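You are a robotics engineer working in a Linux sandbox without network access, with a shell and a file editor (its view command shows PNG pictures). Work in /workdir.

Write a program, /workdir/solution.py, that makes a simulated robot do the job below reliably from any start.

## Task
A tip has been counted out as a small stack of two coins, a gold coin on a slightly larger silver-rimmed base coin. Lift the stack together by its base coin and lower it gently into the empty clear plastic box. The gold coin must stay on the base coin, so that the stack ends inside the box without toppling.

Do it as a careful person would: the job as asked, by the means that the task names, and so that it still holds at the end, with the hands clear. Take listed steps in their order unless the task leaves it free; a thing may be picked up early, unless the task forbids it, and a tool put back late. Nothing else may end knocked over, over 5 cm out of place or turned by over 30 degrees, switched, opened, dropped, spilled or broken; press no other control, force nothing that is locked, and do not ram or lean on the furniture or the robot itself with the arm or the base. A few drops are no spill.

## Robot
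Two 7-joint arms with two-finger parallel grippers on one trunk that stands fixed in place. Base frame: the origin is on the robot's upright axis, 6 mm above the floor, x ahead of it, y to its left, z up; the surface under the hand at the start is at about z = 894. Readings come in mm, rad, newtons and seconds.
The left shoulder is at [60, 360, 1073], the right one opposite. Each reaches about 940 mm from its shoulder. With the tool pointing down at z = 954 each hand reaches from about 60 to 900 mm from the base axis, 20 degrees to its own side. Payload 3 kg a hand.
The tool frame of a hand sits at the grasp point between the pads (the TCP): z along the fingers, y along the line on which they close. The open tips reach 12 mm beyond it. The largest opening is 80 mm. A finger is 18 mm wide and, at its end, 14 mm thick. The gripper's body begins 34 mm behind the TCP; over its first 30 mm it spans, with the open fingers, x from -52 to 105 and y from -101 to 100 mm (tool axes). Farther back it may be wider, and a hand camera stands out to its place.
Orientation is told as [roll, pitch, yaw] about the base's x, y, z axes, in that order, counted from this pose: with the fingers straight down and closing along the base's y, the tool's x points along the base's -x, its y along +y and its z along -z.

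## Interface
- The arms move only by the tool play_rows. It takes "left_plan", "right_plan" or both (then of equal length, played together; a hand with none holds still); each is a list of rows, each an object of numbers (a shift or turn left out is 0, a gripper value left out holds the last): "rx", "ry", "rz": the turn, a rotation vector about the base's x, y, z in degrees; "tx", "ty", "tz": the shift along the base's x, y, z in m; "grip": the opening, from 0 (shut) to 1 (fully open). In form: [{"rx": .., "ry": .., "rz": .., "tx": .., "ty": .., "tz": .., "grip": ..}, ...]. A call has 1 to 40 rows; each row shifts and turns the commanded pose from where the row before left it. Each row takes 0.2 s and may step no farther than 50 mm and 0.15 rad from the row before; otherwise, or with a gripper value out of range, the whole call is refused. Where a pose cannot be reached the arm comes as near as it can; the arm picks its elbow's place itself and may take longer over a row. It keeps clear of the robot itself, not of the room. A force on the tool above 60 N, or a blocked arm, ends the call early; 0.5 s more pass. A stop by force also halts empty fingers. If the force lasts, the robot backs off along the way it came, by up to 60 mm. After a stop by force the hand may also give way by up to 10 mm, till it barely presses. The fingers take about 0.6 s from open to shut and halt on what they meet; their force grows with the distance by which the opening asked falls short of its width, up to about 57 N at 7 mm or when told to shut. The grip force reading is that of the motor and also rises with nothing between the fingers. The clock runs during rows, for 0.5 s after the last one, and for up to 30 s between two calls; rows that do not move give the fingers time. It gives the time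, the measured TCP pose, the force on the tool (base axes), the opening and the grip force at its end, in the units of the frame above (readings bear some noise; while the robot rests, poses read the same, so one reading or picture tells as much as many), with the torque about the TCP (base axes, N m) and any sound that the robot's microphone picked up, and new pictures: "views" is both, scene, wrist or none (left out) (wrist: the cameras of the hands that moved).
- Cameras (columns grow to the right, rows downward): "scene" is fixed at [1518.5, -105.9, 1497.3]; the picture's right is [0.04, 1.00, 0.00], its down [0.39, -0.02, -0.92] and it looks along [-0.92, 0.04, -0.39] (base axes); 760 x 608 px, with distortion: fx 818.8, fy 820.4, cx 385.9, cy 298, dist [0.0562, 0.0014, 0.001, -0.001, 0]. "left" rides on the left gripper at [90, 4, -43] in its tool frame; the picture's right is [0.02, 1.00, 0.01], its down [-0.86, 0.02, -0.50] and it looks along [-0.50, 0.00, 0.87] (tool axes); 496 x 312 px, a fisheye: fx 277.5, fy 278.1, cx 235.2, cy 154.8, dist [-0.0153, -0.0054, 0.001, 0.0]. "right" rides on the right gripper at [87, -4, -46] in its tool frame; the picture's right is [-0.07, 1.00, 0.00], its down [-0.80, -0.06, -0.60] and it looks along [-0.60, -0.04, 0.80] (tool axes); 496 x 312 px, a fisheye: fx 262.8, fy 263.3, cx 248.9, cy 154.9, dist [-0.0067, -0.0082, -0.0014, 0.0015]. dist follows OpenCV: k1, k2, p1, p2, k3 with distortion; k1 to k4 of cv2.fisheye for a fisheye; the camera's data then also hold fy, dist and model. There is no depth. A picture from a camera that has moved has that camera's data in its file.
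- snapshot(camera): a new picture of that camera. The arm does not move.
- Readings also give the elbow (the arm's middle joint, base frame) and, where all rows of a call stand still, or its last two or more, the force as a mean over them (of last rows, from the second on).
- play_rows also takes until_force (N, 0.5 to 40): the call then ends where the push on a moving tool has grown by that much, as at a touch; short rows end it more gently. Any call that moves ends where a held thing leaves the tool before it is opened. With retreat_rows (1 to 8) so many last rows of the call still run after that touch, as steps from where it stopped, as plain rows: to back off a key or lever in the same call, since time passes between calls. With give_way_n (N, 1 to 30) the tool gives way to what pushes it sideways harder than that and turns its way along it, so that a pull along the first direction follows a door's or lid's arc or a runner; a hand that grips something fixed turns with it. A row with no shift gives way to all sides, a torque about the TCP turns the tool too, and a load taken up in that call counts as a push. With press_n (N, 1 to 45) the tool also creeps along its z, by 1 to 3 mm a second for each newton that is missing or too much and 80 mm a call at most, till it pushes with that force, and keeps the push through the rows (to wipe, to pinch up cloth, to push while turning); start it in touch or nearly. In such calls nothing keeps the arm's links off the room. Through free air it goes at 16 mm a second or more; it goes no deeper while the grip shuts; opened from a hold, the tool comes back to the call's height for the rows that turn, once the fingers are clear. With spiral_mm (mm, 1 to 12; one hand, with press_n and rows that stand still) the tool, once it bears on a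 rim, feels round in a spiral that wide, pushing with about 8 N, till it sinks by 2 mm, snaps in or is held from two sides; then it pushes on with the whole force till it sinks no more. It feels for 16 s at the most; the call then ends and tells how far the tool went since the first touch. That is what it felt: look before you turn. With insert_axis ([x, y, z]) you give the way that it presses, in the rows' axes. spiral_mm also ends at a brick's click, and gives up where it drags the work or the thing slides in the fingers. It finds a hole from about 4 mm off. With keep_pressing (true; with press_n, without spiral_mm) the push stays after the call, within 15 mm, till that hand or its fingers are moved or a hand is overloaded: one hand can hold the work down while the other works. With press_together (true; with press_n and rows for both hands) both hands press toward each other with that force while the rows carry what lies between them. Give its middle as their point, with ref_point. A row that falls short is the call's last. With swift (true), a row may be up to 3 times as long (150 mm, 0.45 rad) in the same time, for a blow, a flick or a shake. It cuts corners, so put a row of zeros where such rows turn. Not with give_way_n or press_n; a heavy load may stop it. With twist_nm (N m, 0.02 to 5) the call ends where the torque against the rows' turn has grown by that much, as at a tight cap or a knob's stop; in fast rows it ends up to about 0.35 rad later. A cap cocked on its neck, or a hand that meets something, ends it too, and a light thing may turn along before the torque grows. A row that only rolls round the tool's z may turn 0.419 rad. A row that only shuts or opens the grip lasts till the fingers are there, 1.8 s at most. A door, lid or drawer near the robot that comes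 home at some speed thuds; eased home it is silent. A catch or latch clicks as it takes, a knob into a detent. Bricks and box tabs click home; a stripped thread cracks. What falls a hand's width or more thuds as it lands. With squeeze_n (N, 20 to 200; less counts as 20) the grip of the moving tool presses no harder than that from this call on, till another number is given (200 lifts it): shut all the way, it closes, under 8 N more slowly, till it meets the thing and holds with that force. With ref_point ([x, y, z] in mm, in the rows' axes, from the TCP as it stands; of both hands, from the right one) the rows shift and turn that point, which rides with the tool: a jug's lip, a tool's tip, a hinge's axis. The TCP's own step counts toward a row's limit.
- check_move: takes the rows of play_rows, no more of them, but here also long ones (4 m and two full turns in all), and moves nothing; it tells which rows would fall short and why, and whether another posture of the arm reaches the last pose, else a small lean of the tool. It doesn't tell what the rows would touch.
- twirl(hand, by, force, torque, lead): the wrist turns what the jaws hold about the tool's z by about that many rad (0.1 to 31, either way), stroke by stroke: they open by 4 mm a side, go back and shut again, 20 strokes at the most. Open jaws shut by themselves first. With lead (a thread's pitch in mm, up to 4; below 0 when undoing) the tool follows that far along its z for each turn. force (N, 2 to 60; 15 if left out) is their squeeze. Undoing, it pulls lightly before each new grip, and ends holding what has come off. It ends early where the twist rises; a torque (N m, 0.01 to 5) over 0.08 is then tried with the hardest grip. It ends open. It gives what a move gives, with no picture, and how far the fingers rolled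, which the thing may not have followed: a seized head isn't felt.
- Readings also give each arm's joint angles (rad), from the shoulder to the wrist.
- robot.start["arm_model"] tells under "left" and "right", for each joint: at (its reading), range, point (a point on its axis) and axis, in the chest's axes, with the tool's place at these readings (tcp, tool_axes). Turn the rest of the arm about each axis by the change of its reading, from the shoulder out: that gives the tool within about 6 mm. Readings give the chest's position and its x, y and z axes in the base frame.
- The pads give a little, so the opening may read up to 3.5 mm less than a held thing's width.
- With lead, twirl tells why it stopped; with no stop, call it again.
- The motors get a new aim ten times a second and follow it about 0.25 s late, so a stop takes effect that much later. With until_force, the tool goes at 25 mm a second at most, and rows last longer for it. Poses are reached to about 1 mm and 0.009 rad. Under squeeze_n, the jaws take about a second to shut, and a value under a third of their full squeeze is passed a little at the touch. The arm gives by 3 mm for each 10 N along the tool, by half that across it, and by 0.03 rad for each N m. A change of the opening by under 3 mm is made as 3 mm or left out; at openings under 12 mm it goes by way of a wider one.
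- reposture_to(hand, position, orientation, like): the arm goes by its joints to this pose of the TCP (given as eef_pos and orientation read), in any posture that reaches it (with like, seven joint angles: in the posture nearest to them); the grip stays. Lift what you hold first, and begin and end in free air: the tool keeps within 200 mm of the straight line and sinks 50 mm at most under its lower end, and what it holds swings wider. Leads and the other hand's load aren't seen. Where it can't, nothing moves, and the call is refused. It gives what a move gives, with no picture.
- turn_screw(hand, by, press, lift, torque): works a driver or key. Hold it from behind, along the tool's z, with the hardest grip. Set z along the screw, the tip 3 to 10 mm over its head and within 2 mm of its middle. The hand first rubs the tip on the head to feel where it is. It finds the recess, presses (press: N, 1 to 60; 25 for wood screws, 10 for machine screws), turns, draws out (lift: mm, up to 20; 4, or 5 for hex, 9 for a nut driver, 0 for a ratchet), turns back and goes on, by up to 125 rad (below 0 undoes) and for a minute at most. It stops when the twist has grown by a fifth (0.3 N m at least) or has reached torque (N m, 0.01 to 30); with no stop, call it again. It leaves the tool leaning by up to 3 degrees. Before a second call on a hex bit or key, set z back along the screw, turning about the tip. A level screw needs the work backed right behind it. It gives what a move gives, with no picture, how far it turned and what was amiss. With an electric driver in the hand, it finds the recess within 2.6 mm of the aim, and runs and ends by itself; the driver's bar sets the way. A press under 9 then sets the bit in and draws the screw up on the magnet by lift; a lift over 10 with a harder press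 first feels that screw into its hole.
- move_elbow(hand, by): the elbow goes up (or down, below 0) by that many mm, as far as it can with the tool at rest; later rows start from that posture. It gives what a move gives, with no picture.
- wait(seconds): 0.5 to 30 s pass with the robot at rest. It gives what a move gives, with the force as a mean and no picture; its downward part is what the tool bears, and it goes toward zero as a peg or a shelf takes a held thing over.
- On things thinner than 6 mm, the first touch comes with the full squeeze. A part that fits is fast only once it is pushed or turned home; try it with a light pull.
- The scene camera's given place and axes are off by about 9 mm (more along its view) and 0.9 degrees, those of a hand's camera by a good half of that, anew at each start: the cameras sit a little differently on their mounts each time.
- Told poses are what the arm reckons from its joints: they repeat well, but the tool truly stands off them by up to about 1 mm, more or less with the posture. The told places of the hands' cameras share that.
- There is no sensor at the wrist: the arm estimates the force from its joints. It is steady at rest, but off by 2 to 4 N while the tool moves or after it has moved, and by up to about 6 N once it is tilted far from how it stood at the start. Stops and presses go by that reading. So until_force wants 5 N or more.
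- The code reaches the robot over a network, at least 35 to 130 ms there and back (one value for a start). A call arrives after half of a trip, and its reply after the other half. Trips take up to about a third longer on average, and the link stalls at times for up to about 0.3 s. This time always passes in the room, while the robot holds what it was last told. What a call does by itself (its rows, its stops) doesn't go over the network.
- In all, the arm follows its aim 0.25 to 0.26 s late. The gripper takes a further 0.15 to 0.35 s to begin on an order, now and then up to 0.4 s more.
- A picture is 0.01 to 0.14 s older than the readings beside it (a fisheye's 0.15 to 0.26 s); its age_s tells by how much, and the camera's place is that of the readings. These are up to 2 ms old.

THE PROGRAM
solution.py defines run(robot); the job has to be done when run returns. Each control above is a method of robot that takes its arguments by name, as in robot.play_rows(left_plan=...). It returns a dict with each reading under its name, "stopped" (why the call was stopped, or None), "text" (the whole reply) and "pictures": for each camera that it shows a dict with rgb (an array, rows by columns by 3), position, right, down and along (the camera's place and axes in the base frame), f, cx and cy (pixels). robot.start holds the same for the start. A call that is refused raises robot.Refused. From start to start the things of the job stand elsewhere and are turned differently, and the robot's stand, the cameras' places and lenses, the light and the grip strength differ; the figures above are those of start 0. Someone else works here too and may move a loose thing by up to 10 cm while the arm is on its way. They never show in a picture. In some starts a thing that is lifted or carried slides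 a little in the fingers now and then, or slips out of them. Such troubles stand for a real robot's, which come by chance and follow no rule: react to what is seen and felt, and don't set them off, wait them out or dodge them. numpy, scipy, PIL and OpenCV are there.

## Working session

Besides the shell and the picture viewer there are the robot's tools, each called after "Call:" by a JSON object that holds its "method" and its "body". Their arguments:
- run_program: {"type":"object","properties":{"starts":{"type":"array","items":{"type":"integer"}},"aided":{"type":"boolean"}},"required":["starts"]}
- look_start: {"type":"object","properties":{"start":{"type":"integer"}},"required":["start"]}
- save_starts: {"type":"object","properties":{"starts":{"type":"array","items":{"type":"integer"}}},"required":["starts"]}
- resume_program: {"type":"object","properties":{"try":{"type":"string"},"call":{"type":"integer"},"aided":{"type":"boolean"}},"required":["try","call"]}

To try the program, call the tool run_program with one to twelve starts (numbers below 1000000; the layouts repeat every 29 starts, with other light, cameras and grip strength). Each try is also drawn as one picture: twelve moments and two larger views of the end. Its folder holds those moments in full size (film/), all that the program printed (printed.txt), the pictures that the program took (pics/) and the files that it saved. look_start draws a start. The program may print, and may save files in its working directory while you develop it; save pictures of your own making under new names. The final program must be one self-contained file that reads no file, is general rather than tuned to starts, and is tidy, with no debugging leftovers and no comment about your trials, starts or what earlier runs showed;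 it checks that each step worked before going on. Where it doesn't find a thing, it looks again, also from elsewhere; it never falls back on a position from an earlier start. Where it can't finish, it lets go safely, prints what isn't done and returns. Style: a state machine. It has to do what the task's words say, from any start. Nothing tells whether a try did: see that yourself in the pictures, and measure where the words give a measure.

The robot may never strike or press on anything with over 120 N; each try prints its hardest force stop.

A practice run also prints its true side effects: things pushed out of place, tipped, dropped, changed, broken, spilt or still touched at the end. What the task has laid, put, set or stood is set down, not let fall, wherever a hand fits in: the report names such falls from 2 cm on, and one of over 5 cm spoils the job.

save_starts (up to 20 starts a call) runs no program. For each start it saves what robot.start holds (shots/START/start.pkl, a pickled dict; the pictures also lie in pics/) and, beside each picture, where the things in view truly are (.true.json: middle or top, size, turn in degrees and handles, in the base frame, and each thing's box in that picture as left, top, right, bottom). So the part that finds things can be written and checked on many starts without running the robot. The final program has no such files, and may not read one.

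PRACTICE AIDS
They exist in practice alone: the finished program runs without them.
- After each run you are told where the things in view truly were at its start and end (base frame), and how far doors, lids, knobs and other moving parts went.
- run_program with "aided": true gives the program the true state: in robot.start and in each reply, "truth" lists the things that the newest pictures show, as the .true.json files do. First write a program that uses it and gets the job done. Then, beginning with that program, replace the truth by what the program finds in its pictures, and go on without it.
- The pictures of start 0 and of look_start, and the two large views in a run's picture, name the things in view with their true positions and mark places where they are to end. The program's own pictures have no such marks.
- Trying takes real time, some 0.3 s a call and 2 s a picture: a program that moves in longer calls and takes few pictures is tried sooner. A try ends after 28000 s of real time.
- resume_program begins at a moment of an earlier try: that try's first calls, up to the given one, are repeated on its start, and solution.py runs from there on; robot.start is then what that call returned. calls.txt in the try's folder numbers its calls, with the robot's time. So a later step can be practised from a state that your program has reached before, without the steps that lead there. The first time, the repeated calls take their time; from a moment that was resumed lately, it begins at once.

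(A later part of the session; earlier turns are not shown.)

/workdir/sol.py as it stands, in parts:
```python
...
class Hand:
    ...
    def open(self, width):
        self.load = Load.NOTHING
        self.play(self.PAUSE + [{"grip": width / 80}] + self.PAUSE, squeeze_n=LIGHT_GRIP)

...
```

View /tmp/c.png

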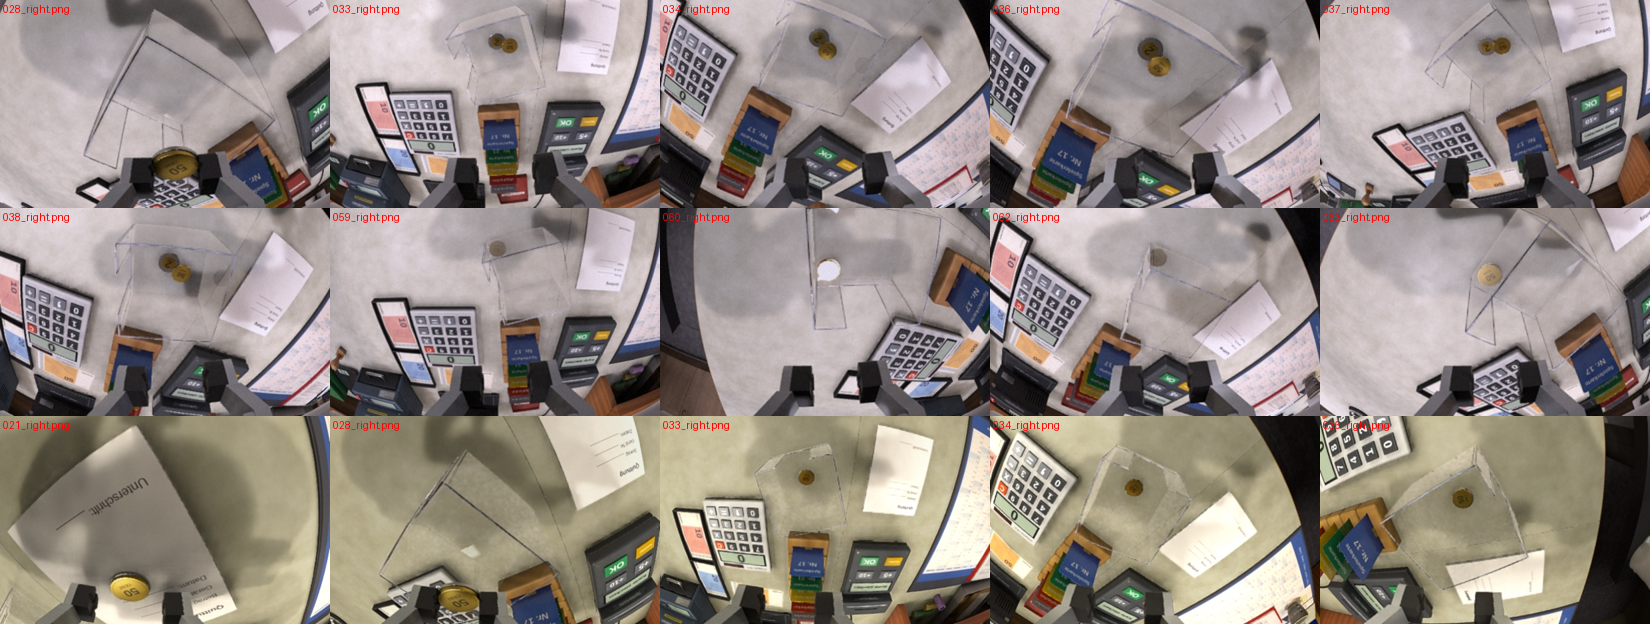

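Call:
{"method": "run_program", "body": {"starts": [289,290,291,292,293,294,295,296,297,298,299,300]}}

```text
start 289: the program ran to its end; ended at 82 s after 30 calls; force stops 0; side effects: none; picture: runs/089_start289/film.png
truly, at the start (base frame, mm): two euro coin middle [697.0, 22.0, 911.0], turned -96.0 degrees; note box middle [586.0, -118.0, 948.0], turned -19.0 degrees; fifty cent coin middle [697.0, 22.0, 914.0], turned -96.0 degrees; receipt pad middle [697.0, 22.0, 907.0], turned -96.0 degrees
truly, at the end (base frame, mm): two euro coin middle [586.0, -118.0, 908.0], turned -97.0 degrees; note box middle [586.0, -118.0, 948.0], turned -19.0 degrees; fifty cent coin middle [585.0, -120.0, 911.0], turned -95.0 degrees; player card middle [791.0, -149.0, 952.0], turned -83.0 degrees; receipt pad middle [697.0, 17.0, 907.0], turned -97.0 degrees; player card middle [826.0, -144.0, 952.0], turned -83.0 degrees; zero key middle [801.0, -240.0, 924.0], slid to -0.0 (shut 0.0, open 2.0); comma key middle [798.0, -268.0, 924.0], slid to -0.0 (shut 0.0, open 2.0); one key middle [827.0, -243.0, 924.0], slid to -0.0 (shut 0.0, open 2.0); equals key middle [795.0, -295.0, 924.0], slid to -0.0 (shut 0.0, open 2.0); ok key middle [855.0, -22.0, 938.0], slid to -0.0 (shut 0.0, open 2.0); card rack middle [860.0, -140.0, 917.0], turned -83.0 degrees; two key middle [824.0, -270.0, 924.0], slid to -0.0 (shut 0.0, open 2.0); plus key middle [791.0, -323.0, 924.0], slid to -0.0 (shut 0.0, open 2.0); four key middle [853.0, -246.0, 924.0], slid to -0.0 (shut 0.0, open 2.0); three key middle [820.0, -298.0, 924.0], slid to -0.0 (shut 0.0, open 2.0)
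truly, parts that move: pay out key slides from 0 (shut) to 2 (open) mm: -0 at the start, -0 to -0 on the way, -0 at the end; ok key slides from 0 (shut) to 2 (open) mm: -0 at the start, -0 to -0 on the way, -0 at the end; plus five key slides from 0 (shut) to 2 (open) mm: -0 at the start, -0 to -0 on the way, -0 at the end; plus ten key slides from 0 (shut) to 2 (open) mm: -0 at the start, -0 to -0 on the way, -0 at the end; zero key slides from 0 (shut) to 2 (open) mm: -0 at the start, -0 to -0 on the way, -0 at the end; comma key slides from 0 (shut) to 2 (open) mm: -0 at the start, -0 to -0 on the way, -0 at the end; one key slides from 0 (shut) to 2 (open) mm: -0 at the start, -0 to -0 on the way, -0 at the end; equals key slides from 0 (shut) to 2 (open) mm: -0 at the start, -0 to -0 on the way, -0 at the end
Done: the coins lie stacked in the box.

start 290: the program ran to its end; ended at 83 s after 30 calls; force stops 0; side effects: none; picture: runs/089_start290/film.png
truly, at the start (base frame, mm): two euro coin middle [656.0, 89.0, 901.0], turned -93.0 degrees; note box middle [584.0, -182.0, 938.0], turned -24.0 degrees; fifty cent coin middle [656.0, 89.0, 903.0], turned -93.0 degrees; receipt pad middle [656.0, 89.0, 897.0], turned -93.0 degrees; pay out key middle [820.0, 107.0, 927.0], slid to -0.0 (shut 0.0, open 2.0); ok key middle [817.0, 55.0, 927.0], slid to -0.0 (shut 0.0, open 2.0)
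truly, at the end (base frame, mm): two euro coin middle [584.0, -183.0, 898.0], turned -93.0 degrees; note box middle [584.0, -182.0, 938.0], turned -24.0 degrees; fifty cent coin middle [584.0, -183.0, 900.0], turned -93.0 degrees; equals key middle [784.0, -202.0, 913.0], slid to -0.0 (shut 0.0, open 2.0); comma key middle [786.0, -174.0, 913.0], slid to -0.0 (shut 0.0, open 2.0); plus key middle [782.0, -230.0, 913.0], slid to -0.0 (shut 0.0, open 2.0); zero key middle [788.0, -147.0, 913.0], slid to -0.0 (shut 0.0, open 2.0); player card middle [793.0, -60.0, 942.0], turned -93.0 degrees; three key middle [810.0, -204.0, 913.0], slid to -0.0 (shut 0.0, open 2.0); two key middle [812.0, -176.0, 913.0], slid to -0.0 (shut 0.0, open 2.0); minus key middle [808.0, -232.0, 913.0], slid to -0.0 (shut 0.0, open 2.0); one key middle [814.0, -148.0, 913.0], slid to -0.0 (shut 0.0, open 2.0); player card middle [829.0, -62.0, 942.0], turned -93.0 degrees; six key middle [836.0, -206.0, 913.0], slid to -0.0 (shut 0.0, open 2.0); five key middle [838.0, -178.0, 913.0], slid to -0.0 (shut 0.0, open 2.0); times key middle [834.0, -234.0, 913.0], slid to -0.0 (shut 0.0, open 2.0)
truly, parts that move: pay out key slides from 0 (shut) to 2 (open) mm: -0 at the start, -0 to -0 on the way, -0 at the end; ok key slides from 0 (shut) to 2 (open) mm: -0 at the start, -0 to -0 on the way, -0 at the end; plus ten key slides from 0 (shut) to 2 (open) mm: -0 at the start, -0 to -0 on the way, -0 at the end; plus five key slides from 0 (shut) to 2 (open) mm: -0 at the start, -0 to -0 on the way, -0 at the end; zero key slides from 0 (shut) to 2 (open) mm: -0 at the start, -0 to -0 on the way, -0 at the end; one key slides from 0 (shut) to 2 (open) mm: -0 at the start, -0 to -0 on the way,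 -0 at the end; equals key slides from 0 (shut) to 2 (open) mm: -0 at the start, -0 to -0 on the way, -0 at the end; comma key slides from 0 (shut) to 2 (open) mm: -0 at the start, -0 to -0 on the way, -0 at the end
Done: the coins lie stacked in the box.

start 291: the program ran to its end; ended at 83 s after 32 calls; force stops 0; side effects: none; picture: runs/089_start291/film.png
truly, at the start (base frame, mm): two euro coin middle [650.0, 128.0, 908.0], turned -83.0 degrees; note box middle [645.0, -56.0, 945.0], turned 114.0 degrees; fifty cent coin middle [650.0, 128.0, 910.0], turned -83.0 degrees; receipt pad middle [650.0, 128.0, 904.0], turned -83.0 degrees; pay out key middle [808.0, 173.0, 934.0], slid to -0.0 (shut 0.0, open 2.0); ok key middle [814.0, 121.0, 934.0], slid to -0.0 (shut 0.0, open 2.0); plus five key middle [846.0, 177.0, 934.0], slid to -0.0 (shut 0.0, open 2.0); plus ten key middle [852.0, 125.0, 934.0], slid to -0.0 (shut 0.0, open 2.0); player card middle [784.0, 0.0, 949.0], turned -83.0 degrees
truly, at the end (base frame, mm): two euro coin middle [645.0, -57.0, 905.0], turned -88.0 degrees; note box middle [645.0, -57.0, 945.0], turned 114.0 degrees; fifty cent coin middle [645.0, -57.0, 907.0], turned -88.0 degrees; player card middle [784.0, 0.0, 949.0], turned -83.0 degrees; player card middle [820.0, 4.0, 949.0], turned -83.0 degrees; zero key middle [799.0, -86.0, 920.0], slid to -0.0 (shut 0.0, open 2.0); comma key middle [798.0, -114.0, 920.0], slid to -0.0 (shut 0.0, open 2.0); equals key middle [798.0, -142.0, 920.0], slid to -0.0 (shut 0.0, open 2.0); one key middle [825.0, -86.0, 920.0], slid to -0.0 (shut 0.0, open 2.0); two key middle [824.0, -114.0, 920.0], slid to -0.0 (shut 0.0, open 2.0); plus key middle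 [798.0, -170.0, 920.0], slid to -0.0 (shut 0.0, open 2.0); player card middle [856.0, 8.0, 949.0], turned -83.0 degrees; three key middle [824.0, -142.0, 920.0], slid to -0.0 (shut 0.0, open 2.0); receipt pad middle [650.0, 128.0, 904.0], turned -83.0 degrees; four key middle [851.0, -86.0, 920.0], slid to -0.0 (shut 0.0, open 2.0); minus key middle [824.0, -170.0, 920.0], slid to -0.0 (shut 0.0, open 2.0)
truly, parts that move: pay out key slides from 0 (shut) to 2 (open) mm: -0 at the start, -0 to -0 on the way, -0 at the end; ok key slides from 0 (shut) to 2 (open) mm: -0 at the start, -0 to -0 on the way, -0 at the end; plus five key slides from 0 (shut) to 2 (open) mm: -0 at the start, -0 to -0 on the way, -0 at the end; plus ten key slides from 0 (shut) to 2 (open) mm: -0 at the start, -0 to -0 on the way, -0 at the end; zero key slides from 0 (shut) to 2 (open) mm: -0 at the start, -0 to -0 on the way, -0 at the end; one key slides from 0 (shut) to 2 (open) mm: -0 at the start, -0 to -0 on the way, -0 at the end; comma key slides from 0 (shut) to 2 (open) mm: -0 at the start, -0 to -0 on the way, -0 at the end; equals key slides from 0 (shut) to 2 (open) mm: -0 at the start, -0 to -0 on the way, -0 at the end
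Done: the coins lie stacked in the box.

start 292: the program ran to its end; ended at 74 s after 29 calls; force stops 0; side effects: none; picture: runs/089_start292/film.png
truly, at the start (base frame, mm): two euro coin middle [678.0, 116.0, 915.0], turned -83.0 degrees; note box middle [589.0, -98.0, 951.0], turned 57.0 degrees; plus key middle [850.0, -197.0, 927.0], slid to -0.0 (shut 0.0, open 2.0); equals key middle [847.0, -169.0, 927.0], slid to -0.0 (shut 0.0, open 2.0); fifty cent coin middle [678.0, 116.0, 917.0], turned -83.0 degrees; comma key middle [844.0, -141.0, 927.0], slid to -0.0 (shut 0.0, open 2.0); receipt pad middle [678.0, 116.0, 910.0], turned -83.0 degrees; zero key middle [840.0, -114.0, 927.0], slid to -0.0 (shut 0.0, open 2.0); minus key middle [876.0, -194.0, 927.0], slid to -0.0 (shut 0.0, open 2.0)
truly, at the end (base frame, mm): two euro coin middle [591.0, -99.0, 912.0], turned -84.0 degrees; note box middle [590.0, -98.0, 951.0], turned 57.0 degrees; fifty cent coin middle [591.0, -99.0, 914.0], turned -76.0 degrees; receipt pad middle [678.0, 117.0, 910.0], turned -83.0 degrees; zero key middle [840.0, -114.0, 927.0], slid to -0.0 (shut 0.0, open 2.0); comma key middle [844.0, -141.0, 927.0], slid to -0.0 (shut 0.0, open 2.0); equals key middle [847.0, -169.0, 927.0], slid to -0.0 (shut 0.0, open 2.0); one key middle [866.0, -111.0, 927.0], slid to -0.0 (shut 0.0, open 2.0); plus key middle [850.0, -197.0, 927.0], slid to -0.0 (shut 0.0, open 2.0); two key middle [869.0, -138.0, 927.0], slid to -0.0 (shut 0.0, open 2.0); player card middle [878.0, -8.0, 955.0], turned -84.0 degrees; three key middle [873.0, -166.0, 927.0], slid to -0.0 (shut 0.0, open 2.0); four key middle [892.0, -107.0, 927.0], slid to -0.0 (shut 0.0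, open 2.0); minus key middle [876.0, -194.0, 927.0], slid to -0.0 (shut 0.0, open 2.0); five key middle [895.0, -135.0, 927.0], slid to -0.0 (shut 0.0, open 2.0); six key middle [899.0, -163.0, 927.0], slid to -0.0 (shut 0.0, open 2.0)
truly, parts that move: plus key slides from 0 (shut) to 2 (open) mm: -0 at the start, -0 to -0 on the way, -0 at the end; equals key slides from 0 (shut) to 2 (open) mm: -0 at the start, -0 to -0 on the way, -0 at the end; comma key slides from 0 (shut) to 2 (open) mm: -0 at the start, -0 to -0 on the way, -0 at the end; zero key slides from 0 (shut) to 2 (open) mm: -0 at the start, -0 to -0 on the way, -0 at the end; minus key slides from 0 (shut) to 2 (open) mm: -0 at the start, -0 to -0 on the way, -0 at the end; pay out key slides from 0 (shut) to 2 (open) mm: -0 at the start, -0 to -0 on the way, -0 at the end; ok key slides from 0 (shut) to 2 (open) mm: -0 at the start, -0 to -0 on the way, -0 at the end; plus five key slides from 0 (shut) to 2 (open) mm: -0 at the start, -0 to -0 on the way, -0 at the end
Done: the coins lie stacked in the box.

start 293: the program ran to its end; ended at 77 s after 29 calls; force stops 0; side effects: none; picture: runs/089_start293/film.png
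truly, at the start (base frame, mm): two euro coin middle [639.0, 101.0, 901.0], turned -85.0 degrees; note box middle [541.0, -61.0, 938.0], turned 29.0 degrees; plus key middle [780.0, -196.0, 913.0], slid to -0.0 (shut 0.0, open 2.0); equals key middle [781.0, -168.0, 913.0], slid to -0.0 (shut 0.0, open 2.0); fifty cent coin middle [639.0, 101.0, 903.0], turned -85.0 degrees; minus key middle [806.0, -197.0, 913.0], slid to -0.0 (shut 0.0, open 2.0); comma key middle [783.0, -140.0, 913.0], slid to -0.0 (shut 0.0, open 2.0); receipt pad middle [639.0, 101.0, 897.0], turned -85.0 degrees; three key middle [807.0, -169.0, 913.0], slid to -0.0 (shut 0.0, open 2.0); zero key middle [784.0, -112.0, 913.0], slid to -0.0 (shut 0.0, open 2.0); times key middle [832.0, -199.0, 913.0], slid to -0.0 (shut 0.0, open 2.0); two key middle [809.0, -141.0, 913.0], slid to -0.0 (shut 0.0, open 2.0); six key middle [833.0, -171.0, 913.0], slid to -0.0 (shut 0.0, open 2.0); one key middle [810.0, -113.0, 913.0], slid to -0.0 (shut 0.0, open 2.0); five key middle [835.0, -143.0, 913.0], slid to -0.0 (shut 0.0, open 2.0); clear key middle [857.0, -200.0, 913.0], slid to -0.0 (shut 0.0, open 2.0)
truly, at the end (base frame, mm): two euro coin middle [541.0, -61.0, 898.0], turned -85.0 degrees; note box middle [541.0, -61.0, 938.0], turned 29.0 degrees; fifty cent coin middle [541.0, -61.0, 900.0], turned -85.0 degrees; receipt pad middle [639.0, 101.0, 897.0], turned -85.0 degrees; zero key middle [784.0, -112.0, 913.0], slid to -0.0 (shut 0.0, open 2.0); comma key middle [783.0, -140.0, 913.0], slid to -0.0 (shut 0.0, open 2.0); player card middle [820.0, -11.0, 941.0], turned -85.0 degrees; equals key middle [781.0, -168.0, 913.0], slid to -0.0 (shut 0.0, open 2.0); plus key middle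 [780.0, -196.0, 913.0], slid to -0.0 (shut 0.0, open 2.0); one key middle [810.0, -113.0, 913.0], slid to -0.0 (shut 0.0, open 2.0); two key middle [809.0, -141.0, 913.0], slid to -0.0 (shut 0.0, open 2.0); three key middle [807.0, -169.0, 913.0], slid to -0.0 (shut 0.0, open 2.0); ok key middle [803.0, 90.0, 927.0], slid to -0.0 (shut 0.0, open 2.0); minus key middle [806.0, -197.0, 913.0], slid to -0.0 (shut 0.0, open 2.0); four key middle [836.0, -115.0, 913.0], slid to -0.0 (shut 0.0, open 2.0); player card middle [856.0, -8.0, 941.0], turned -85.0 degrees
truly, parts that move: plus key slides from 0 (shut) to 2 (open) mm: -0 at the start, -0 to -0 on the way, -0 at the end; equals key slides from 0 (shut) to 2 (open) mm: -0 at the start, -0 to -0 on the way, -0 at the end; minus key slides from 0 (shut) to 2 (open) mm: -0 at the start, -0 to -0 on the way, -0 at the end; comma key slides from 0 (shut) to 2 (open) mm: -0 at the start, -0 to -0 on the way, -0 at the end; three key slides from 0 (shut) to 2 (open) mm: -0 at the start, -0 to -0 on the way, -0 at the end; zero key slides from 0 (shut) to 2 (open) mm: -0 at the start, -0 to -0 on the way, -0 at the end; times key slides from 0 (shut) to 2 (open) mm: -0 at the start, -0 to -0 on the way, -0 at the end; two key slides from 0 (shut) to 2 (open) mm: -0 at the start, -0 to -0 on the way, -0 at the end
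Done: the coins lie stacked in the box.

start 294: the program ran to its end; ended at 79 s after 29 calls; force stops 0; side effects: none; picture: runs/089_start294/film.png
truly, at the start (base frame, mm): two euro coin middle [674.0, 13.0, 912.0], turned -95.0 degrees; note box middle [548.0, -162.0, 948.0], turned 179.0 degrees; fifty cent coin middle [674.0, 13.0, 914.0], turned -95.0 degrees; receipt pad middle [674.0, 13.0, 907.0], turned -95.0 degrees; pay out key middle [838.0, 25.0, 938.0], slid to -0.0 (shut 0.0, open 2.0)
truly, at the end (base frame, mm): two euro coin middle [547.0, -162.0, 909.0], turned -94.0 degrees; note box middle [548.0, -163.0, 948.0], turned 179.0 degrees; fifty cent coin middle [547.0, -161.0, 911.0], turned -94.0 degrees; receipt pad middle [673.0, 11.0, 907.0], turned -95.0 degrees; player card middle [807.0, -141.0, 952.0], turned -95.0 degrees; zero key middle [792.0, -232.0, 924.0], slid to -0.0 (shut 0.0, open 2.0); comma key middle [790.0, -260.0, 924.0], slid to -0.0 (shut 0.0, open 2.0); equals key middle [787.0, -288.0, 924.0], slid to -0.0 (shut 0.0, open 2.0); player card middle [843.0, -144.0, 952.0], turned -95.0 degrees; one key middle [818.0, -234.0, 924.0], slid to -0.0 (shut 0.0, open 2.0); plus key middle [784.0, -315.0, 924.0], slid to -0.0 (shut 0.0, open 2.0); two key middle [815.0, -262.0, 924.0], slid to -0.0 (shut 0.0, open 2.0); three key middle [813.0, -290.0, 924.0], slid to -0.0 (shut 0.0, open 2.0); four key middle [844.0, -237.0, 924.0], slid to -0.0 (shut 0.0, open 2.0); minus key middle [810.0, -318.0, 924.0], slid to -0.0 (shut 0.0, open 2.0); ok key middle [834.0, -26.0, 938.0], slid to -0.0 (shut 0.0, open 2.0)
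truly, parts that move: pay out key slides from 0 (shut) to 2 (open) mm: -0 at the start, -0 to -0 on the way, -0 at the end; ok key slides from 0 (shut) to 2 (open) mm: -0 at the start, -0 to -0 on the way, -0 at the end; plus ten key slides from 0 (shut) to 2 (open) mm: -0 at the start, -0 to -0 on the way, -0 at the end; plus five key slides from 0 (shut) to 2 (open) mm: -0 at the start, -0 to -0 on the way, -0 at the end; zero key slides from 0 (shut) to 2 (open) mm: -0 at the start, -0 to -0 on the way, -0 at the end; one key slides from 0 (shut) to 2 (open) mm: -0 at the start, -0 to -0 on the way, -0 at the end; comma key slides from 0 (shut) to 2 (open) mm: -0 at the start, -0 to -0 on the way, -0 at the end; equals key slides from 0 (shut) to 2 (open) mm: -0 at the start, -0 to -0 on the way, -0 at the end
Done: the coins lie stacked in the box.

start 295: the program ran to its end; ended at 464 s after 177 calls; force stops 0; side effects: none; picture: runs/089_start295/film.png
truly, at the start (base frame, mm): two euro coin middle [669.0, 120.0, 911.0], turned -86.0 degrees; note box middle [662.0, -38.0, 948.0], turned 3.0 degrees; plus key middle [782.0, -183.0, 924.0], slid to -0.0 (shut 0.0, open 2.0); equals key middle [780.0, -155.0, 924.0], slid to -0.0 (shut 0.0, open 2.0); minus key middle [808.0, -181.0, 924.0], slid to -0.0 (shut 0.0, open 2.0); comma key middle [778.0, -127.0, 924.0], slid to -0.0 (shut 0.0, open 2.0); three key middle [806.0, -153.0, 924.0], slid to -0.0 (shut 0.0, open 2.0); zero key middle [776.0, -99.0, 924.0], slid to -0.0 (shut 0.0, open 2.0); times key middle [834.0, -179.0, 924.0], slid to -0.0 (shut 0.0, open 2.0); two key middle [804.0, -125.0, 924.0], slid to -0.0 (shut 0.0, open 2.0); six key middle [832.0, -151.0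, 924.0], slid to -0.0 (shut 0.0, open 2.0); one key middle [802.0, -97.0, 924.0], slid to -0.0 (shut 0.0, open 2.0); ten euro banknote middle [860.0, -268.0, 909.0], its own corners [[800.0, -307.0, 908.0], [926.0, -295.0, 908.0], [920.0, -228.0, 908.0], [794.0, -240.0, 908.0]], 100% lying open; fifty cent coin middle [669.0, 120.0, 914.0], turned -86.0 degrees; five key middle [830.0, -123.0, 924.0], slid to -0.0 (shut 0.0, open 2.0); clear key middle [860.0, -177.0, 924.0], slid to -0.0 (shut 0.0, open 2.0)
truly, at the end (base frame, mm): two euro coin middle [682.0, -29.0, 908.0], turned -21.0 degrees; note box middle [653.0, -61.0, 948.0], turned 3.0 degrees; fifty cent coin middle [683.0, -28.0, 911.0], turned -108.0 degrees; zero key middle [776.0, -99.0, 924.0], slid to -0.0 (shut 0.0, open 2.0); player card middle [823.0, -13.0, 952.0], turned -86.0 degrees; comma key middle [778.0, -127.0, 924.0], slid to -0.0 (shut 0.0, open 2.0); one key middle [802.0, -97.0, 924.0], slid to -0.0 (shut 0.0, open 2.0); equals key middle [780.0, -155.0, 924.0], slid to -0.0 (shut 0.0, open 2.0); two key middle [804.0, -125.0, 924.0], slid to -0.0 (shut 0.0, open 2.0); plus key middle [782.0, -183.0, 924.0], slid to -0.0 (shut 0.0, open 2.0); four key middle [828.0, -96.0, 924.0], slid to -0.0 (shut 0.0, open 2.0); three key middle [806.0, -153.0, 924.0], slid to -0.0 (shut 0.0, open 2.0); player card middle [859.0, -10.0, 952.0], turned -86.0 degrees; five key middle [830.0, -123.0, 924.0], slid to -0.0 (shut 0.0, open 2.0); receipt pad middle [668.0, 117.0, 907.0], turned -86.0 degrees; minus key middle [808.0, -181.0, 924.0], slid to -0.0 (shut 0.0, open 2.0)
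truly, parts that move: plus key slides from 0 (shut) to 2 (open) mm: -0 at the start, -0 to -0 on the way, -0 at the end; equals key slides from 0 (shut) to 2 (open) mm: -0 at the start, -0 to -0 on the way, -0 at the end; minus key slides from 0 (shut) to 2 (open) mm: -0 at the start, -0 to -0 on the way, -0 at the end; comma key slides from 0 (shut) to 2 (open) mm: -0 at the start, -0 to -0 on the way, -0 at the end; three key slides from 0 (shut) to 2 (open) mm: -0 at the start, -0 to -0 on the way, -0 at the end; zero key slides from 0 (shut) to 2 (open) mm: -0 at the start, -0 to -0 on the way, -0 at the end; times key slides from 0 (shut) to 2 (open) mm: -0 at the start, -0 to -0 on the way, -0 at the end; two key slides from 0 (shut) to 2 (open) mm: -0 at the start, -0 to -0 on the way, -0 at the end
Done: the coins lie stacked in the box.

start 296: the program ran to its end; ended at 76 s after 29 calls; force stops 0; side effects: none; picture: runs/089_start296/film.png
truly, at the start (base frame, mm): two euro coin middle [640.0, 45.0, 912.0], turned -92.0 degrees; note box middle [585.0, -132.0, 949.0], turned -160.0 degrees; fifty cent coin middle [640.0, 45.0, 915.0], turned -92.0 degrees; receipt pad middle [640.0, 45.0, 908.0], turned -92.0 degrees; pay out key middle [802.0, 66.0, 939.0], slid to -0.0 (shut 0.0, open 2.0); ok key middle [801.0, 14.0, 939.0], slid to -0.0 (shut 0.0, open 2.0); plus key middle [771.0, -274.0, 925.0], slid to -0.0 (shut 0.0, open 2.0); plus five key middle [840.0, 65.0, 939.0], slid to -0.0 (shut 0.0, open 2.0); equals key middle [774.0, -246.0, 925.0], slid to -0.0 (shut 0.0, open 2.0); comma key middle [777.0, -218.0, 925.0], slid to -0.0 (shut 0.0, open 2.0); minus key middle [797.0, -276.0, 925.0], slid to -0.0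 (shut 0.0, open 2.0)
truly, at the end (base frame, mm): two euro coin middle [585.0, -132.0, 909.0], turned -92.0 degrees; note box middle [585.0, -132.0, 949.0], turned -160.0 degrees; fifty cent coin middle [585.0, -132.0, 912.0], turned -92.0 degrees; player card middle [788.0, -107.0, 953.0], turned -94.0 degrees; receipt pad middle [639.0, 42.0, 908.0], turned -91.0 degrees; zero key middle [780.0, -190.0, 925.0], slid to -0.0 (shut 0.0, open 2.0); comma key middle [777.0, -218.0, 925.0], slid to -0.0 (shut 0.0, open 2.0); player card middle [824.0, -109.0, 953.0], turned -94.0 degrees; equals key middle [774.0, -246.0, 925.0], slid to -0.0 (shut 0.0, open 2.0); one key middle [805.0, -193.0, 925.0], slid to -0.0 (shut 0.0, open 2.0); plus key middle [771.0, -274.0, 925.0], slid to -0.0 (shut 0.0, open 2.0); two key middle [803.0, -220.0, 925.0], slid to -0.0 (shut 0.0, open 2.0); three key middle [800.0, -248.0, 925.0], slid to -0.0 (shut 0.0, open 2.0); ok key middle [801.0, 14.0, 939.0], slid to -0.0 (shut 0.0, open 2.0); four key middle [831.0, -195.0, 925.0], slid to -0.0 (shut 0.0, open 2.0); player card middle [860.0, -112.0, 953.0], turned -94.0 degrees
truly, parts that move: pay out key slides from 0 (shut) to 2 (open) mm: -0 at the start, -0 to -0 on the way, -0 at the end; ok key slides from 0 (shut) to 2 (open) mm: -0 at the start, -0 to -0 on the way, -0 at the end; plus key slides from 0 (shut) to 2 (open) mm: -0 at the start, -0 to -0 on the way, -0 at the end; plus five key slides from 0 (shut) to 2 (open) mm: -0 at the start, -0 to -0 on the way, -0 at the end; equals key slides from 0 (shut) to 2 (open) mm: -0 at the start, -0 to -0 on the way, -0 at the end; comma key slides from 0 (shut) to 2 (open) mm: -0 at the start, -0 to -0 on the way, -0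 at the end; minus key slides from 0 (shut) to 2 (open) mm: -0 at the start, -0 to -0 on the way, -0 at the end; plus ten key slides from 0 (shut) to 2 (open) mm: -0 at the start, -0 to -0 on the way, -0 at the end
Done: the coins lie stacked in the box.

start 297: the program ran to its end; ended at 77 s after 29 calls; force stops 0; side effects: none; picture: runs/089_start297/film.png
truly, at the start (base frame, mm): two euro coin middle [628.0, 135.0, 910.0], turned -87.0 degrees; note box middle [675.0, 9.0, 947.0], turned 101.0 degrees; fifty cent coin middle [628.0, 135.0, 912.0], turned -87.0 degrees; receipt pad middle [628.0, 135.0, 906.0], turned -87.0 degrees; comma key middle [777.0, -132.0, 922.0], slid to -0.0 (shut 0.0, open 2.0); equals key middle [778.0, -160.0, 922.0], slid to -0.0 (shut 0.0, open 2.0); zero key middle [775.0, -104.0, 922.0], slid to -0.0 (shut 0.0, open 2.0); plus key middle [780.0, -188.0, 922.0], slid to -0.0 (shut 0.0, open 2.0); player card middle [781.0, 2.0, 951.0], turned -87.0 degrees; two key middle [803.0, -131.0, 922.0], slid to -0.0 (shut 0.0, open 2.0); three key middle [804.0, -159.0, 922.0], slid to -0.0 (shut 0.0, open 2.0); one key middle [801.0, -103.0, 922.0], slid to -0.0 (shut 0.0, open 2.0); minus key middle [806.0, -187.0, 922.0], slid to -0.0 (shut 0.0, open 2.0); five key middle [829.0, -129.0, 922.0], slid to -0.0 (shut 0.0, open 2.0); six key middle [830.0, -157.0, 922.0], slid to -0.0 (shut 0.0, open 2.0); player card middle [817.0, 4.0, 951.0], turned -87.0 degrees
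truly, at the end (base frame, mm): two euro coin middle [675.0, 9.0, 907.0], turned -87.0 degrees; note box middle [675.0, 9.0, 947.0], turned 101.0 degrees; player card middle [781.0, 2.0, 951.0], turned -87.0 degrees; fifty cent coin middle [675.0, 9.0, 909.0], turned -87.0 degrees; player card middle [817.0, 4.0, 951.0], turned -87.0 degrees; ok key middle [791.0, 119.0, 936.0], slid to -0.0 (shut 0.0, open 2.0); player card middle [853.0, 6.0, 951.0], turned -87.0 degrees; zero key middle [775.0, -104.0, 922.0], slid to -0.0 (shut 0.0, open 2.0); receipt pad middle [625.0, 132.0, 906.0], turned -86.0 degrees; one key middle [801.0, -103.0, 922.0], slid to -0.0 (shut 0.0, open 2.0); comma key middle [777.0, -132.0, 922.0], slid to -0.0 (shut 0.0, open 2.0); plus ten key middle [829.0, 121.0, 936.0], slid to -0.0 (shut 0.0, open 2.0); pay out key middle [788.0, 171.0, 936.0], slid to -0.0 (shut 0.0, open 2.0); card rack middle [851.0, 6.0, 916.0], turned -87.0 degrees; player card middle [889.0, 8.0, 951.0], turned -87.0 degrees; four key middle [827.0, -101.0, 922.0], slid to -0.0 (shut 0.0, open 2.0)
truly, parts that move: comma key slides from 0 (shut) to 2 (open) mm: -0 at the start, -0 to -0 on the way, -0 at the end; equals key slides from 0 (shut) to 2 (open) mm: -0 at the start, -0 to -0 on the way, -0 at the end; zero key slides from 0 (shut) to 2 (open) mm: -0 at the start, -0 to -0 on the way, -0 at the end; plus key slides from 0 (shut) to 2 (open) mm: -0 at the start, -0 to -0 on the way, -0 at the end; two key slides from 0 (shut) to 2 (open) mm: -0 at the start, -0 to -0 on the way, -0 at the end; three key slides from 0 (shut) to 2 (open) mm: -0 at the start, -0 to -0 on the way, -0 at the end; one key slides from 0 (shut) to 2 (open) mm: -0 at the start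, -0 to -0 on the way, -0 at the end; minus key slides from 0 (shut) to 2 (open) mm: -0 at the start, -0 to -0 on the way, -0 at the end
Done: the coins lie stacked in the box.

start 298: the program ran to its end; ended at 76 s after 29 calls; force stops 0; side effects: none; picture: runs/089_start298/film.png
truly, at the start (base frame, mm): two euro coin middle [649.0, -11.0, 910.0], turned -96.0 degrees; note box middle [548.0, -184.0, 947.0], turned 99.0 degrees; plus key middle [748.0, -355.0, 922.0], slid to -0.0 (shut 0.0, open 2.0); equals key middle [751.0, -327.0, 922.0], slid to -0.0 (shut 0.0, open 2.0); comma key middle [753.0, -299.0, 922.0], slid to -0.0 (shut 0.0, open 2.0); player card middle [746.0, -180.0, 950.0], turned -93.0 degrees; zero key middle [756.0, -272.0, 922.0], slid to -0.0 (shut 0.0, open 2.0); minus key middle [774.0, -358.0, 922.0], slid to -0.0 (shut 0.0, open 2.0); three key middle [776.0, -330.0, 922.0], slid to -0.0 (shut 0.0, open 2.0); two key middle [779.0, -302.0, 922.0], slid to -0.0 (shut 0.0, open 2.0); one key middle [782.0, -274.0, 922.0], slid to -0.0 (shut 0.0, open 2.0); player card middle [782.0, -181.0, 950.0], turned -93.0 degrees; times key middle [799.0, -360.0, 922.0], slid to -0.0 (shut 0.0, open 2.0); six key middle [802.0, -333.0, 922.0], slid to -0.0 (shut 0.0, open 2.0); five key middle [805.0, -305.0, 922.0], slid to -0.0 (shut 0.0, open 2.0); ten euro banknote middle [773.0, -425.0, 907.0], its own corners [[707.0, -454.0, 907.0], [834.0, -463.0, 907.0], [839.0, -396.0, 907.0], [712.0, -387.0, 907.0]], 100% lying open
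truly, at the end (base frame, mm): two euro coin middle [552.0, -184.0, 907.0], turned -96.0 degrees; note box middle [548.0, -184.0, 947.0], turned 99.0 degrees; fifty cent coin middle [544.0, -183.0, 909.0], turned -96.0 degrees; player card middle [746.0, -180.0, 950.0], turned -93.0 degrees; player card middle [782.0, -181.0, 950.0], turned -93.0 degrees; receipt pad middle [647.0, -15.0, 906.0], turned -95.0 degrees; zero key middle [756.0, -272.0, 922.0], slid to -0.0 (shut 0.0, open 2.0); comma key middle [753.0, -299.0, 922.0], slid to -0.0 (shut 0.0, open 2.0); player card middle [818.0, -183.0, 950.0], turned -93.0 degrees; equals key middle [751.0, -327.0, 922.0], slid to -0.0 (shut 0.0, open 2.0); one key middle [782.0, -274.0, 922.0], slid to -0.0 (shut 0.0, open 2.0); two key middle [779.0, -302.0, 922.0], slid to -0.0 (shut 0.0, open 2.0); plus key middle [748.0, -355.0, 922.0], slid to -0.0 (shut 0.0, open 2.0); three key middle [776.0, -330.0, 922.0], slid to -0.0 (shut 0.0, open 2.0); card rack middle [816.0, -183.0, 916.0], turned -93.0 degrees; four key middle [808.0, -277.0, 922.0], slid to -0.0 (shut 0.0, open 2.0)
truly, parts that move: plus key slides from 0 (shut) to 2 (open) mm: -0 at the start, -0 to -0 on the way, -0 at the end; equals key slides from 0 (shut) to 2 (open) mm: -0 at the start, -0 to -0 on the way, -0 at the end; comma key slides from 0 (shut) to 2 (open) mm: -0 at the start, -0 to -0 on the way, -0 at the end; zero key slides from 0 (shut) to 2 (open) mm: -0 at the start, -0 to -0 on the way, -0 at the end; minus key slides from 0 (shut) to 2 (open) mm: -0 at the start, -0 to -0 on the way, -0 at the end; three key slides from 0 (shut) to 2 (open) mm: -0 at the start, -0 to -0 on the way, -0 at the end; two key slides from 0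 (shut) to 2 (open) mm: -0 at the start, -0 to -0 on the way, -0 at the end; one key slides from 0 (shut) to 2 (open) mm: -0 at the start, -0 to -0 on the way, -0 at the end
Done: the coins lie stacked in the box.

start 299: the program ran to its end; ended at 82 s after 29 calls; force stops 0; side effects: none; picture: runs/089_start299/film.png
truly, at the start (base frame, mm): two euro coin middle [672.0, 174.0, 914.0], turned -85.0 degrees; note box middle [672.0, 11.0, 951.0], turned -69.0 degrees; plus key middle [835.0, -144.0, 927.0], slid to -0.0 (shut 0.0, open 2.0); equals key middle [832.0, -116.0, 927.0], slid to -0.0 (shut 0.0, open 2.0); fifty cent coin middle [672.0, 174.0, 916.0], turned -85.0 degrees; comma key middle [830.0, -89.0, 927.0], slid to -0.0 (shut 0.0, open 2.0); receipt pad middle [672.0, 174.0, 910.0], turned -85.0 degrees; minus key middle [861.0, -142.0, 927.0], slid to -0.0 (shut 0.0, open 2.0); zero key middle [827.0, -61.0, 927.0], slid to -0.0 (shut 0.0, open 2.0); three key middle [858.0, -114.0, 927.0], slid to -0.0 (shut 0.0, open 2.0); ten euro banknote middle [873.0, -208.0, 912.0], its own corners [[814.0, -249.0, 911.0], [940.0, -234.0, 911.0], [932.0, -167.0, 911.0], [806.0, -182.0, 911.0]], 100% lying open; two key middle [856.0, -86.0, 927.0], slid to -0.0 (shut 0.0, open 2.0)
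truly, at the end (base frame, mm): two euro coin middle [672.0, 11.0, 911.0], turned -86.0 degrees; note box middle [672.0, 11.0, 951.0], turned -69.0 degrees; fifty cent coin middle [672.0, 11.0, 913.0], turned -86.0 degrees; player card middle [841.0, 61.0, 955.0], turned -83.0 degrees; zero key middle [827.0, -61.0, 927.0], slid to -0.0 (shut 0.0, open 2.0); player card middle [876.0, 66.0, 955.0], turned -83.0 degrees; comma key middle [830.0, -89.0, 927.0], slid to -0.0 (shut 0.0, open 2.0); receipt pad middle [676.0, 180.0, 910.0], turned -85.0 degrees; one key middle [853.0, -58.0, 927.0], slid to -0.0 (shut 0.0, open 2.0); equals key middle [832.0, -116.0, 927.0], slid to -0.0 (shut 0.0, open 2.0); two key middle [856.0, -86.0, 927.0], slid to -0.0 (shut 0.0, open 2.0); ok key middle [836.0, 163.0, 941.0], slid to -0.0 (shut 0.0, open 2.0); four key middle [879.0, -56.0, 927.0], slid to -0.0 (shut 0.0, open 2.0); player card middle [912.0, 70.0, 955.0], turned -83.0 degrees; three key middle [858.0, -114.0, 927.0], slid to -0.0 (shut 0.0, open 2.0); plus key middle [835.0, -144.0, 927.0], slid to -0.0 (shut 0.0, open 2.0)
truly, parts that move: plus key slides from 0 (shut) to 2 (open) mm: -0 at the start, -0 to -0 on the way, -0 at the end; equals key slides from 0 (shut) to 2 (open) mm: -0 at the start, -0 to -0 on the way, -0 at the end; comma key slides from 0 (shut) to 2 (open) mm: -0 at the start, -0 to -0 on the way, -0 at the end; minus key slides from 0 (shut) to 2 (open) mm: -0 at the start, -0 to -0 on the way, -0 at the end; zero key slides from 0 (shut) to 2 (open) mm: -0 at the start, -0 to -0 on the way, -0 at the end; three key slides from 0 (shut) to 2 (open) mm: -0 at the start, -0 to -0 on the way, -0 at the end; two key slides from 0 (shut)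 to 2 (open) mm: -0 at the start, -0 to -0 on the way, -0 at the end; ok key slides from 0 (shut) to 2 (open) mm: -0 at the start, -0 to -0 on the way, -0 at the end
Done: the coins lie stacked in the box.

start 300: the program ran to its end; ended at 100 s after 38 calls; force stops 0; side effects: none; picture: runs/089_start300/film.png
truly, at the start (base frame, mm): two euro coin middle [651.0, 82.0, 903.0], turned -94.0 degrees; note box middle [526.0, -155.0, 940.0], turned -58.0 degrees; fifty cent coin middle [651.0, 82.0, 905.0], turned -94.0 degrees; receipt pad middle [651.0, 82.0, 899.0], turned -94.0 degrees
truly, at the end (base frame, mm): two euro coin middle [578.0, -155.0, 900.0], turned -101.0 degrees; note box middle [579.0, -156.0, 940.0], turned -58.0 degrees; fifty cent coin middle [579.0, -155.0, 902.0], turned -96.0 degrees; zero key middle [757.0, -165.0, 915.0], slid to -0.0 (shut 0.0, open 2.0); player card middle [768.0, -70.0, 943.0], turned -95.0 degrees; comma key middle [755.0, -193.0, 915.0], slid to -0.0 (shut 0.0, open 2.0); equals key middle [754.0, -221.0, 915.0], slid to -0.0 (shut 0.0, open 2.0); plus key middle [753.0, -249.0, 915.0], slid to -0.0 (shut 0.0, open 2.0); one key middle [782.0, -166.0, 915.0], slid to -0.0 (shut 0.0, open 2.0); two key middle [781.0, -194.0, 915.0], slid to -0.0 (shut 0.0, open 2.0); three key middle [780.0, -222.0, 915.0], slid to -0.0 (shut 0.0, open 2.0); player card middle [804.0, -73.0, 943.0], turned -95.0 degrees; minus key middle [779.0, -250.0, 915.0], slid to -0.0 (shut 0.0, open 2.0); four key middle [808.0, -167.0, 915.0], slid to -0.0 (shut 0.0, open 2.0); five key middle [807.0, -195.0, 915.0], slid to -0.0 (shut 0.0, open 2.0); six key middle [806.0, -223.0, 915.0], slid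 to -0.0 (shut 0.0, open 2.0)
truly, parts that move: ok key slides from 0 (shut) to 2 (open) mm: -0 at the start, -0 to -0 on the way, -0 at the end; pay out key slides from 0 (shut) to 2 (open) mm: -0 at the start, -0 to -0 on the way, -0 at the end; plus ten key slides from 0 (shut) to 2 (open) mm: -0 at the start, -0 to -0 on the way, -0 at the end; plus five key slides from 0 (shut) to 2 (open) mm: -0 at the start, -0 to -0 on the way, -0 at the end; zero key slides from 0 (shut) to 2 (open) mm: -0 at the start, -0 to -0 on the way, -0 at the end; one key slides from 0 (shut) to 2 (open) mm: -0 at the start, -0 to -0 on the way, -0 at the end; comma key slides from 0 (shut) to 2 (open) mm: -0 at the start, -0 to -0 on the way, -0 at the end; equals key slides from 0 (shut) to 2 (open) mm: -0 at the start, -0 to -0 on the way, -0 at the end
Done: the coins lie stacked in the box.
```

```bash
cd /workdir && python3 - <<'E'
import glob,os
from PIL import Image,ImageDraw
def sheet(fs,out,W=248,H=156,n=8):
    im=Image.new('RGB',(W*n,H*((len(fs)+n-1)//n)))
    for i,f in enumerate(fs):
        t=Image.open(f).convert('RGB').resize((W,H));ImageDraw.Draw(t).text((3,3),os.path.basename(f)[:3],fill=(255,0,0)); im.paste(t,(W*(i%n),H*(i//n)))
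    im.save(out)
g=lambda d:[f for f in sorted(glob.glob(d+'/pics/*.png')) if 'scene' not in f][2:]
a=g('runs/089_start295'); print(len(a)); sheet(a[8:],'/tmp/a.png',220,138,9)
b=g('runs/089_start300'); print(len(b)); sheet(b[:18],'/tmp/b.png',220,138,9)
E
```

```text
83
24
```

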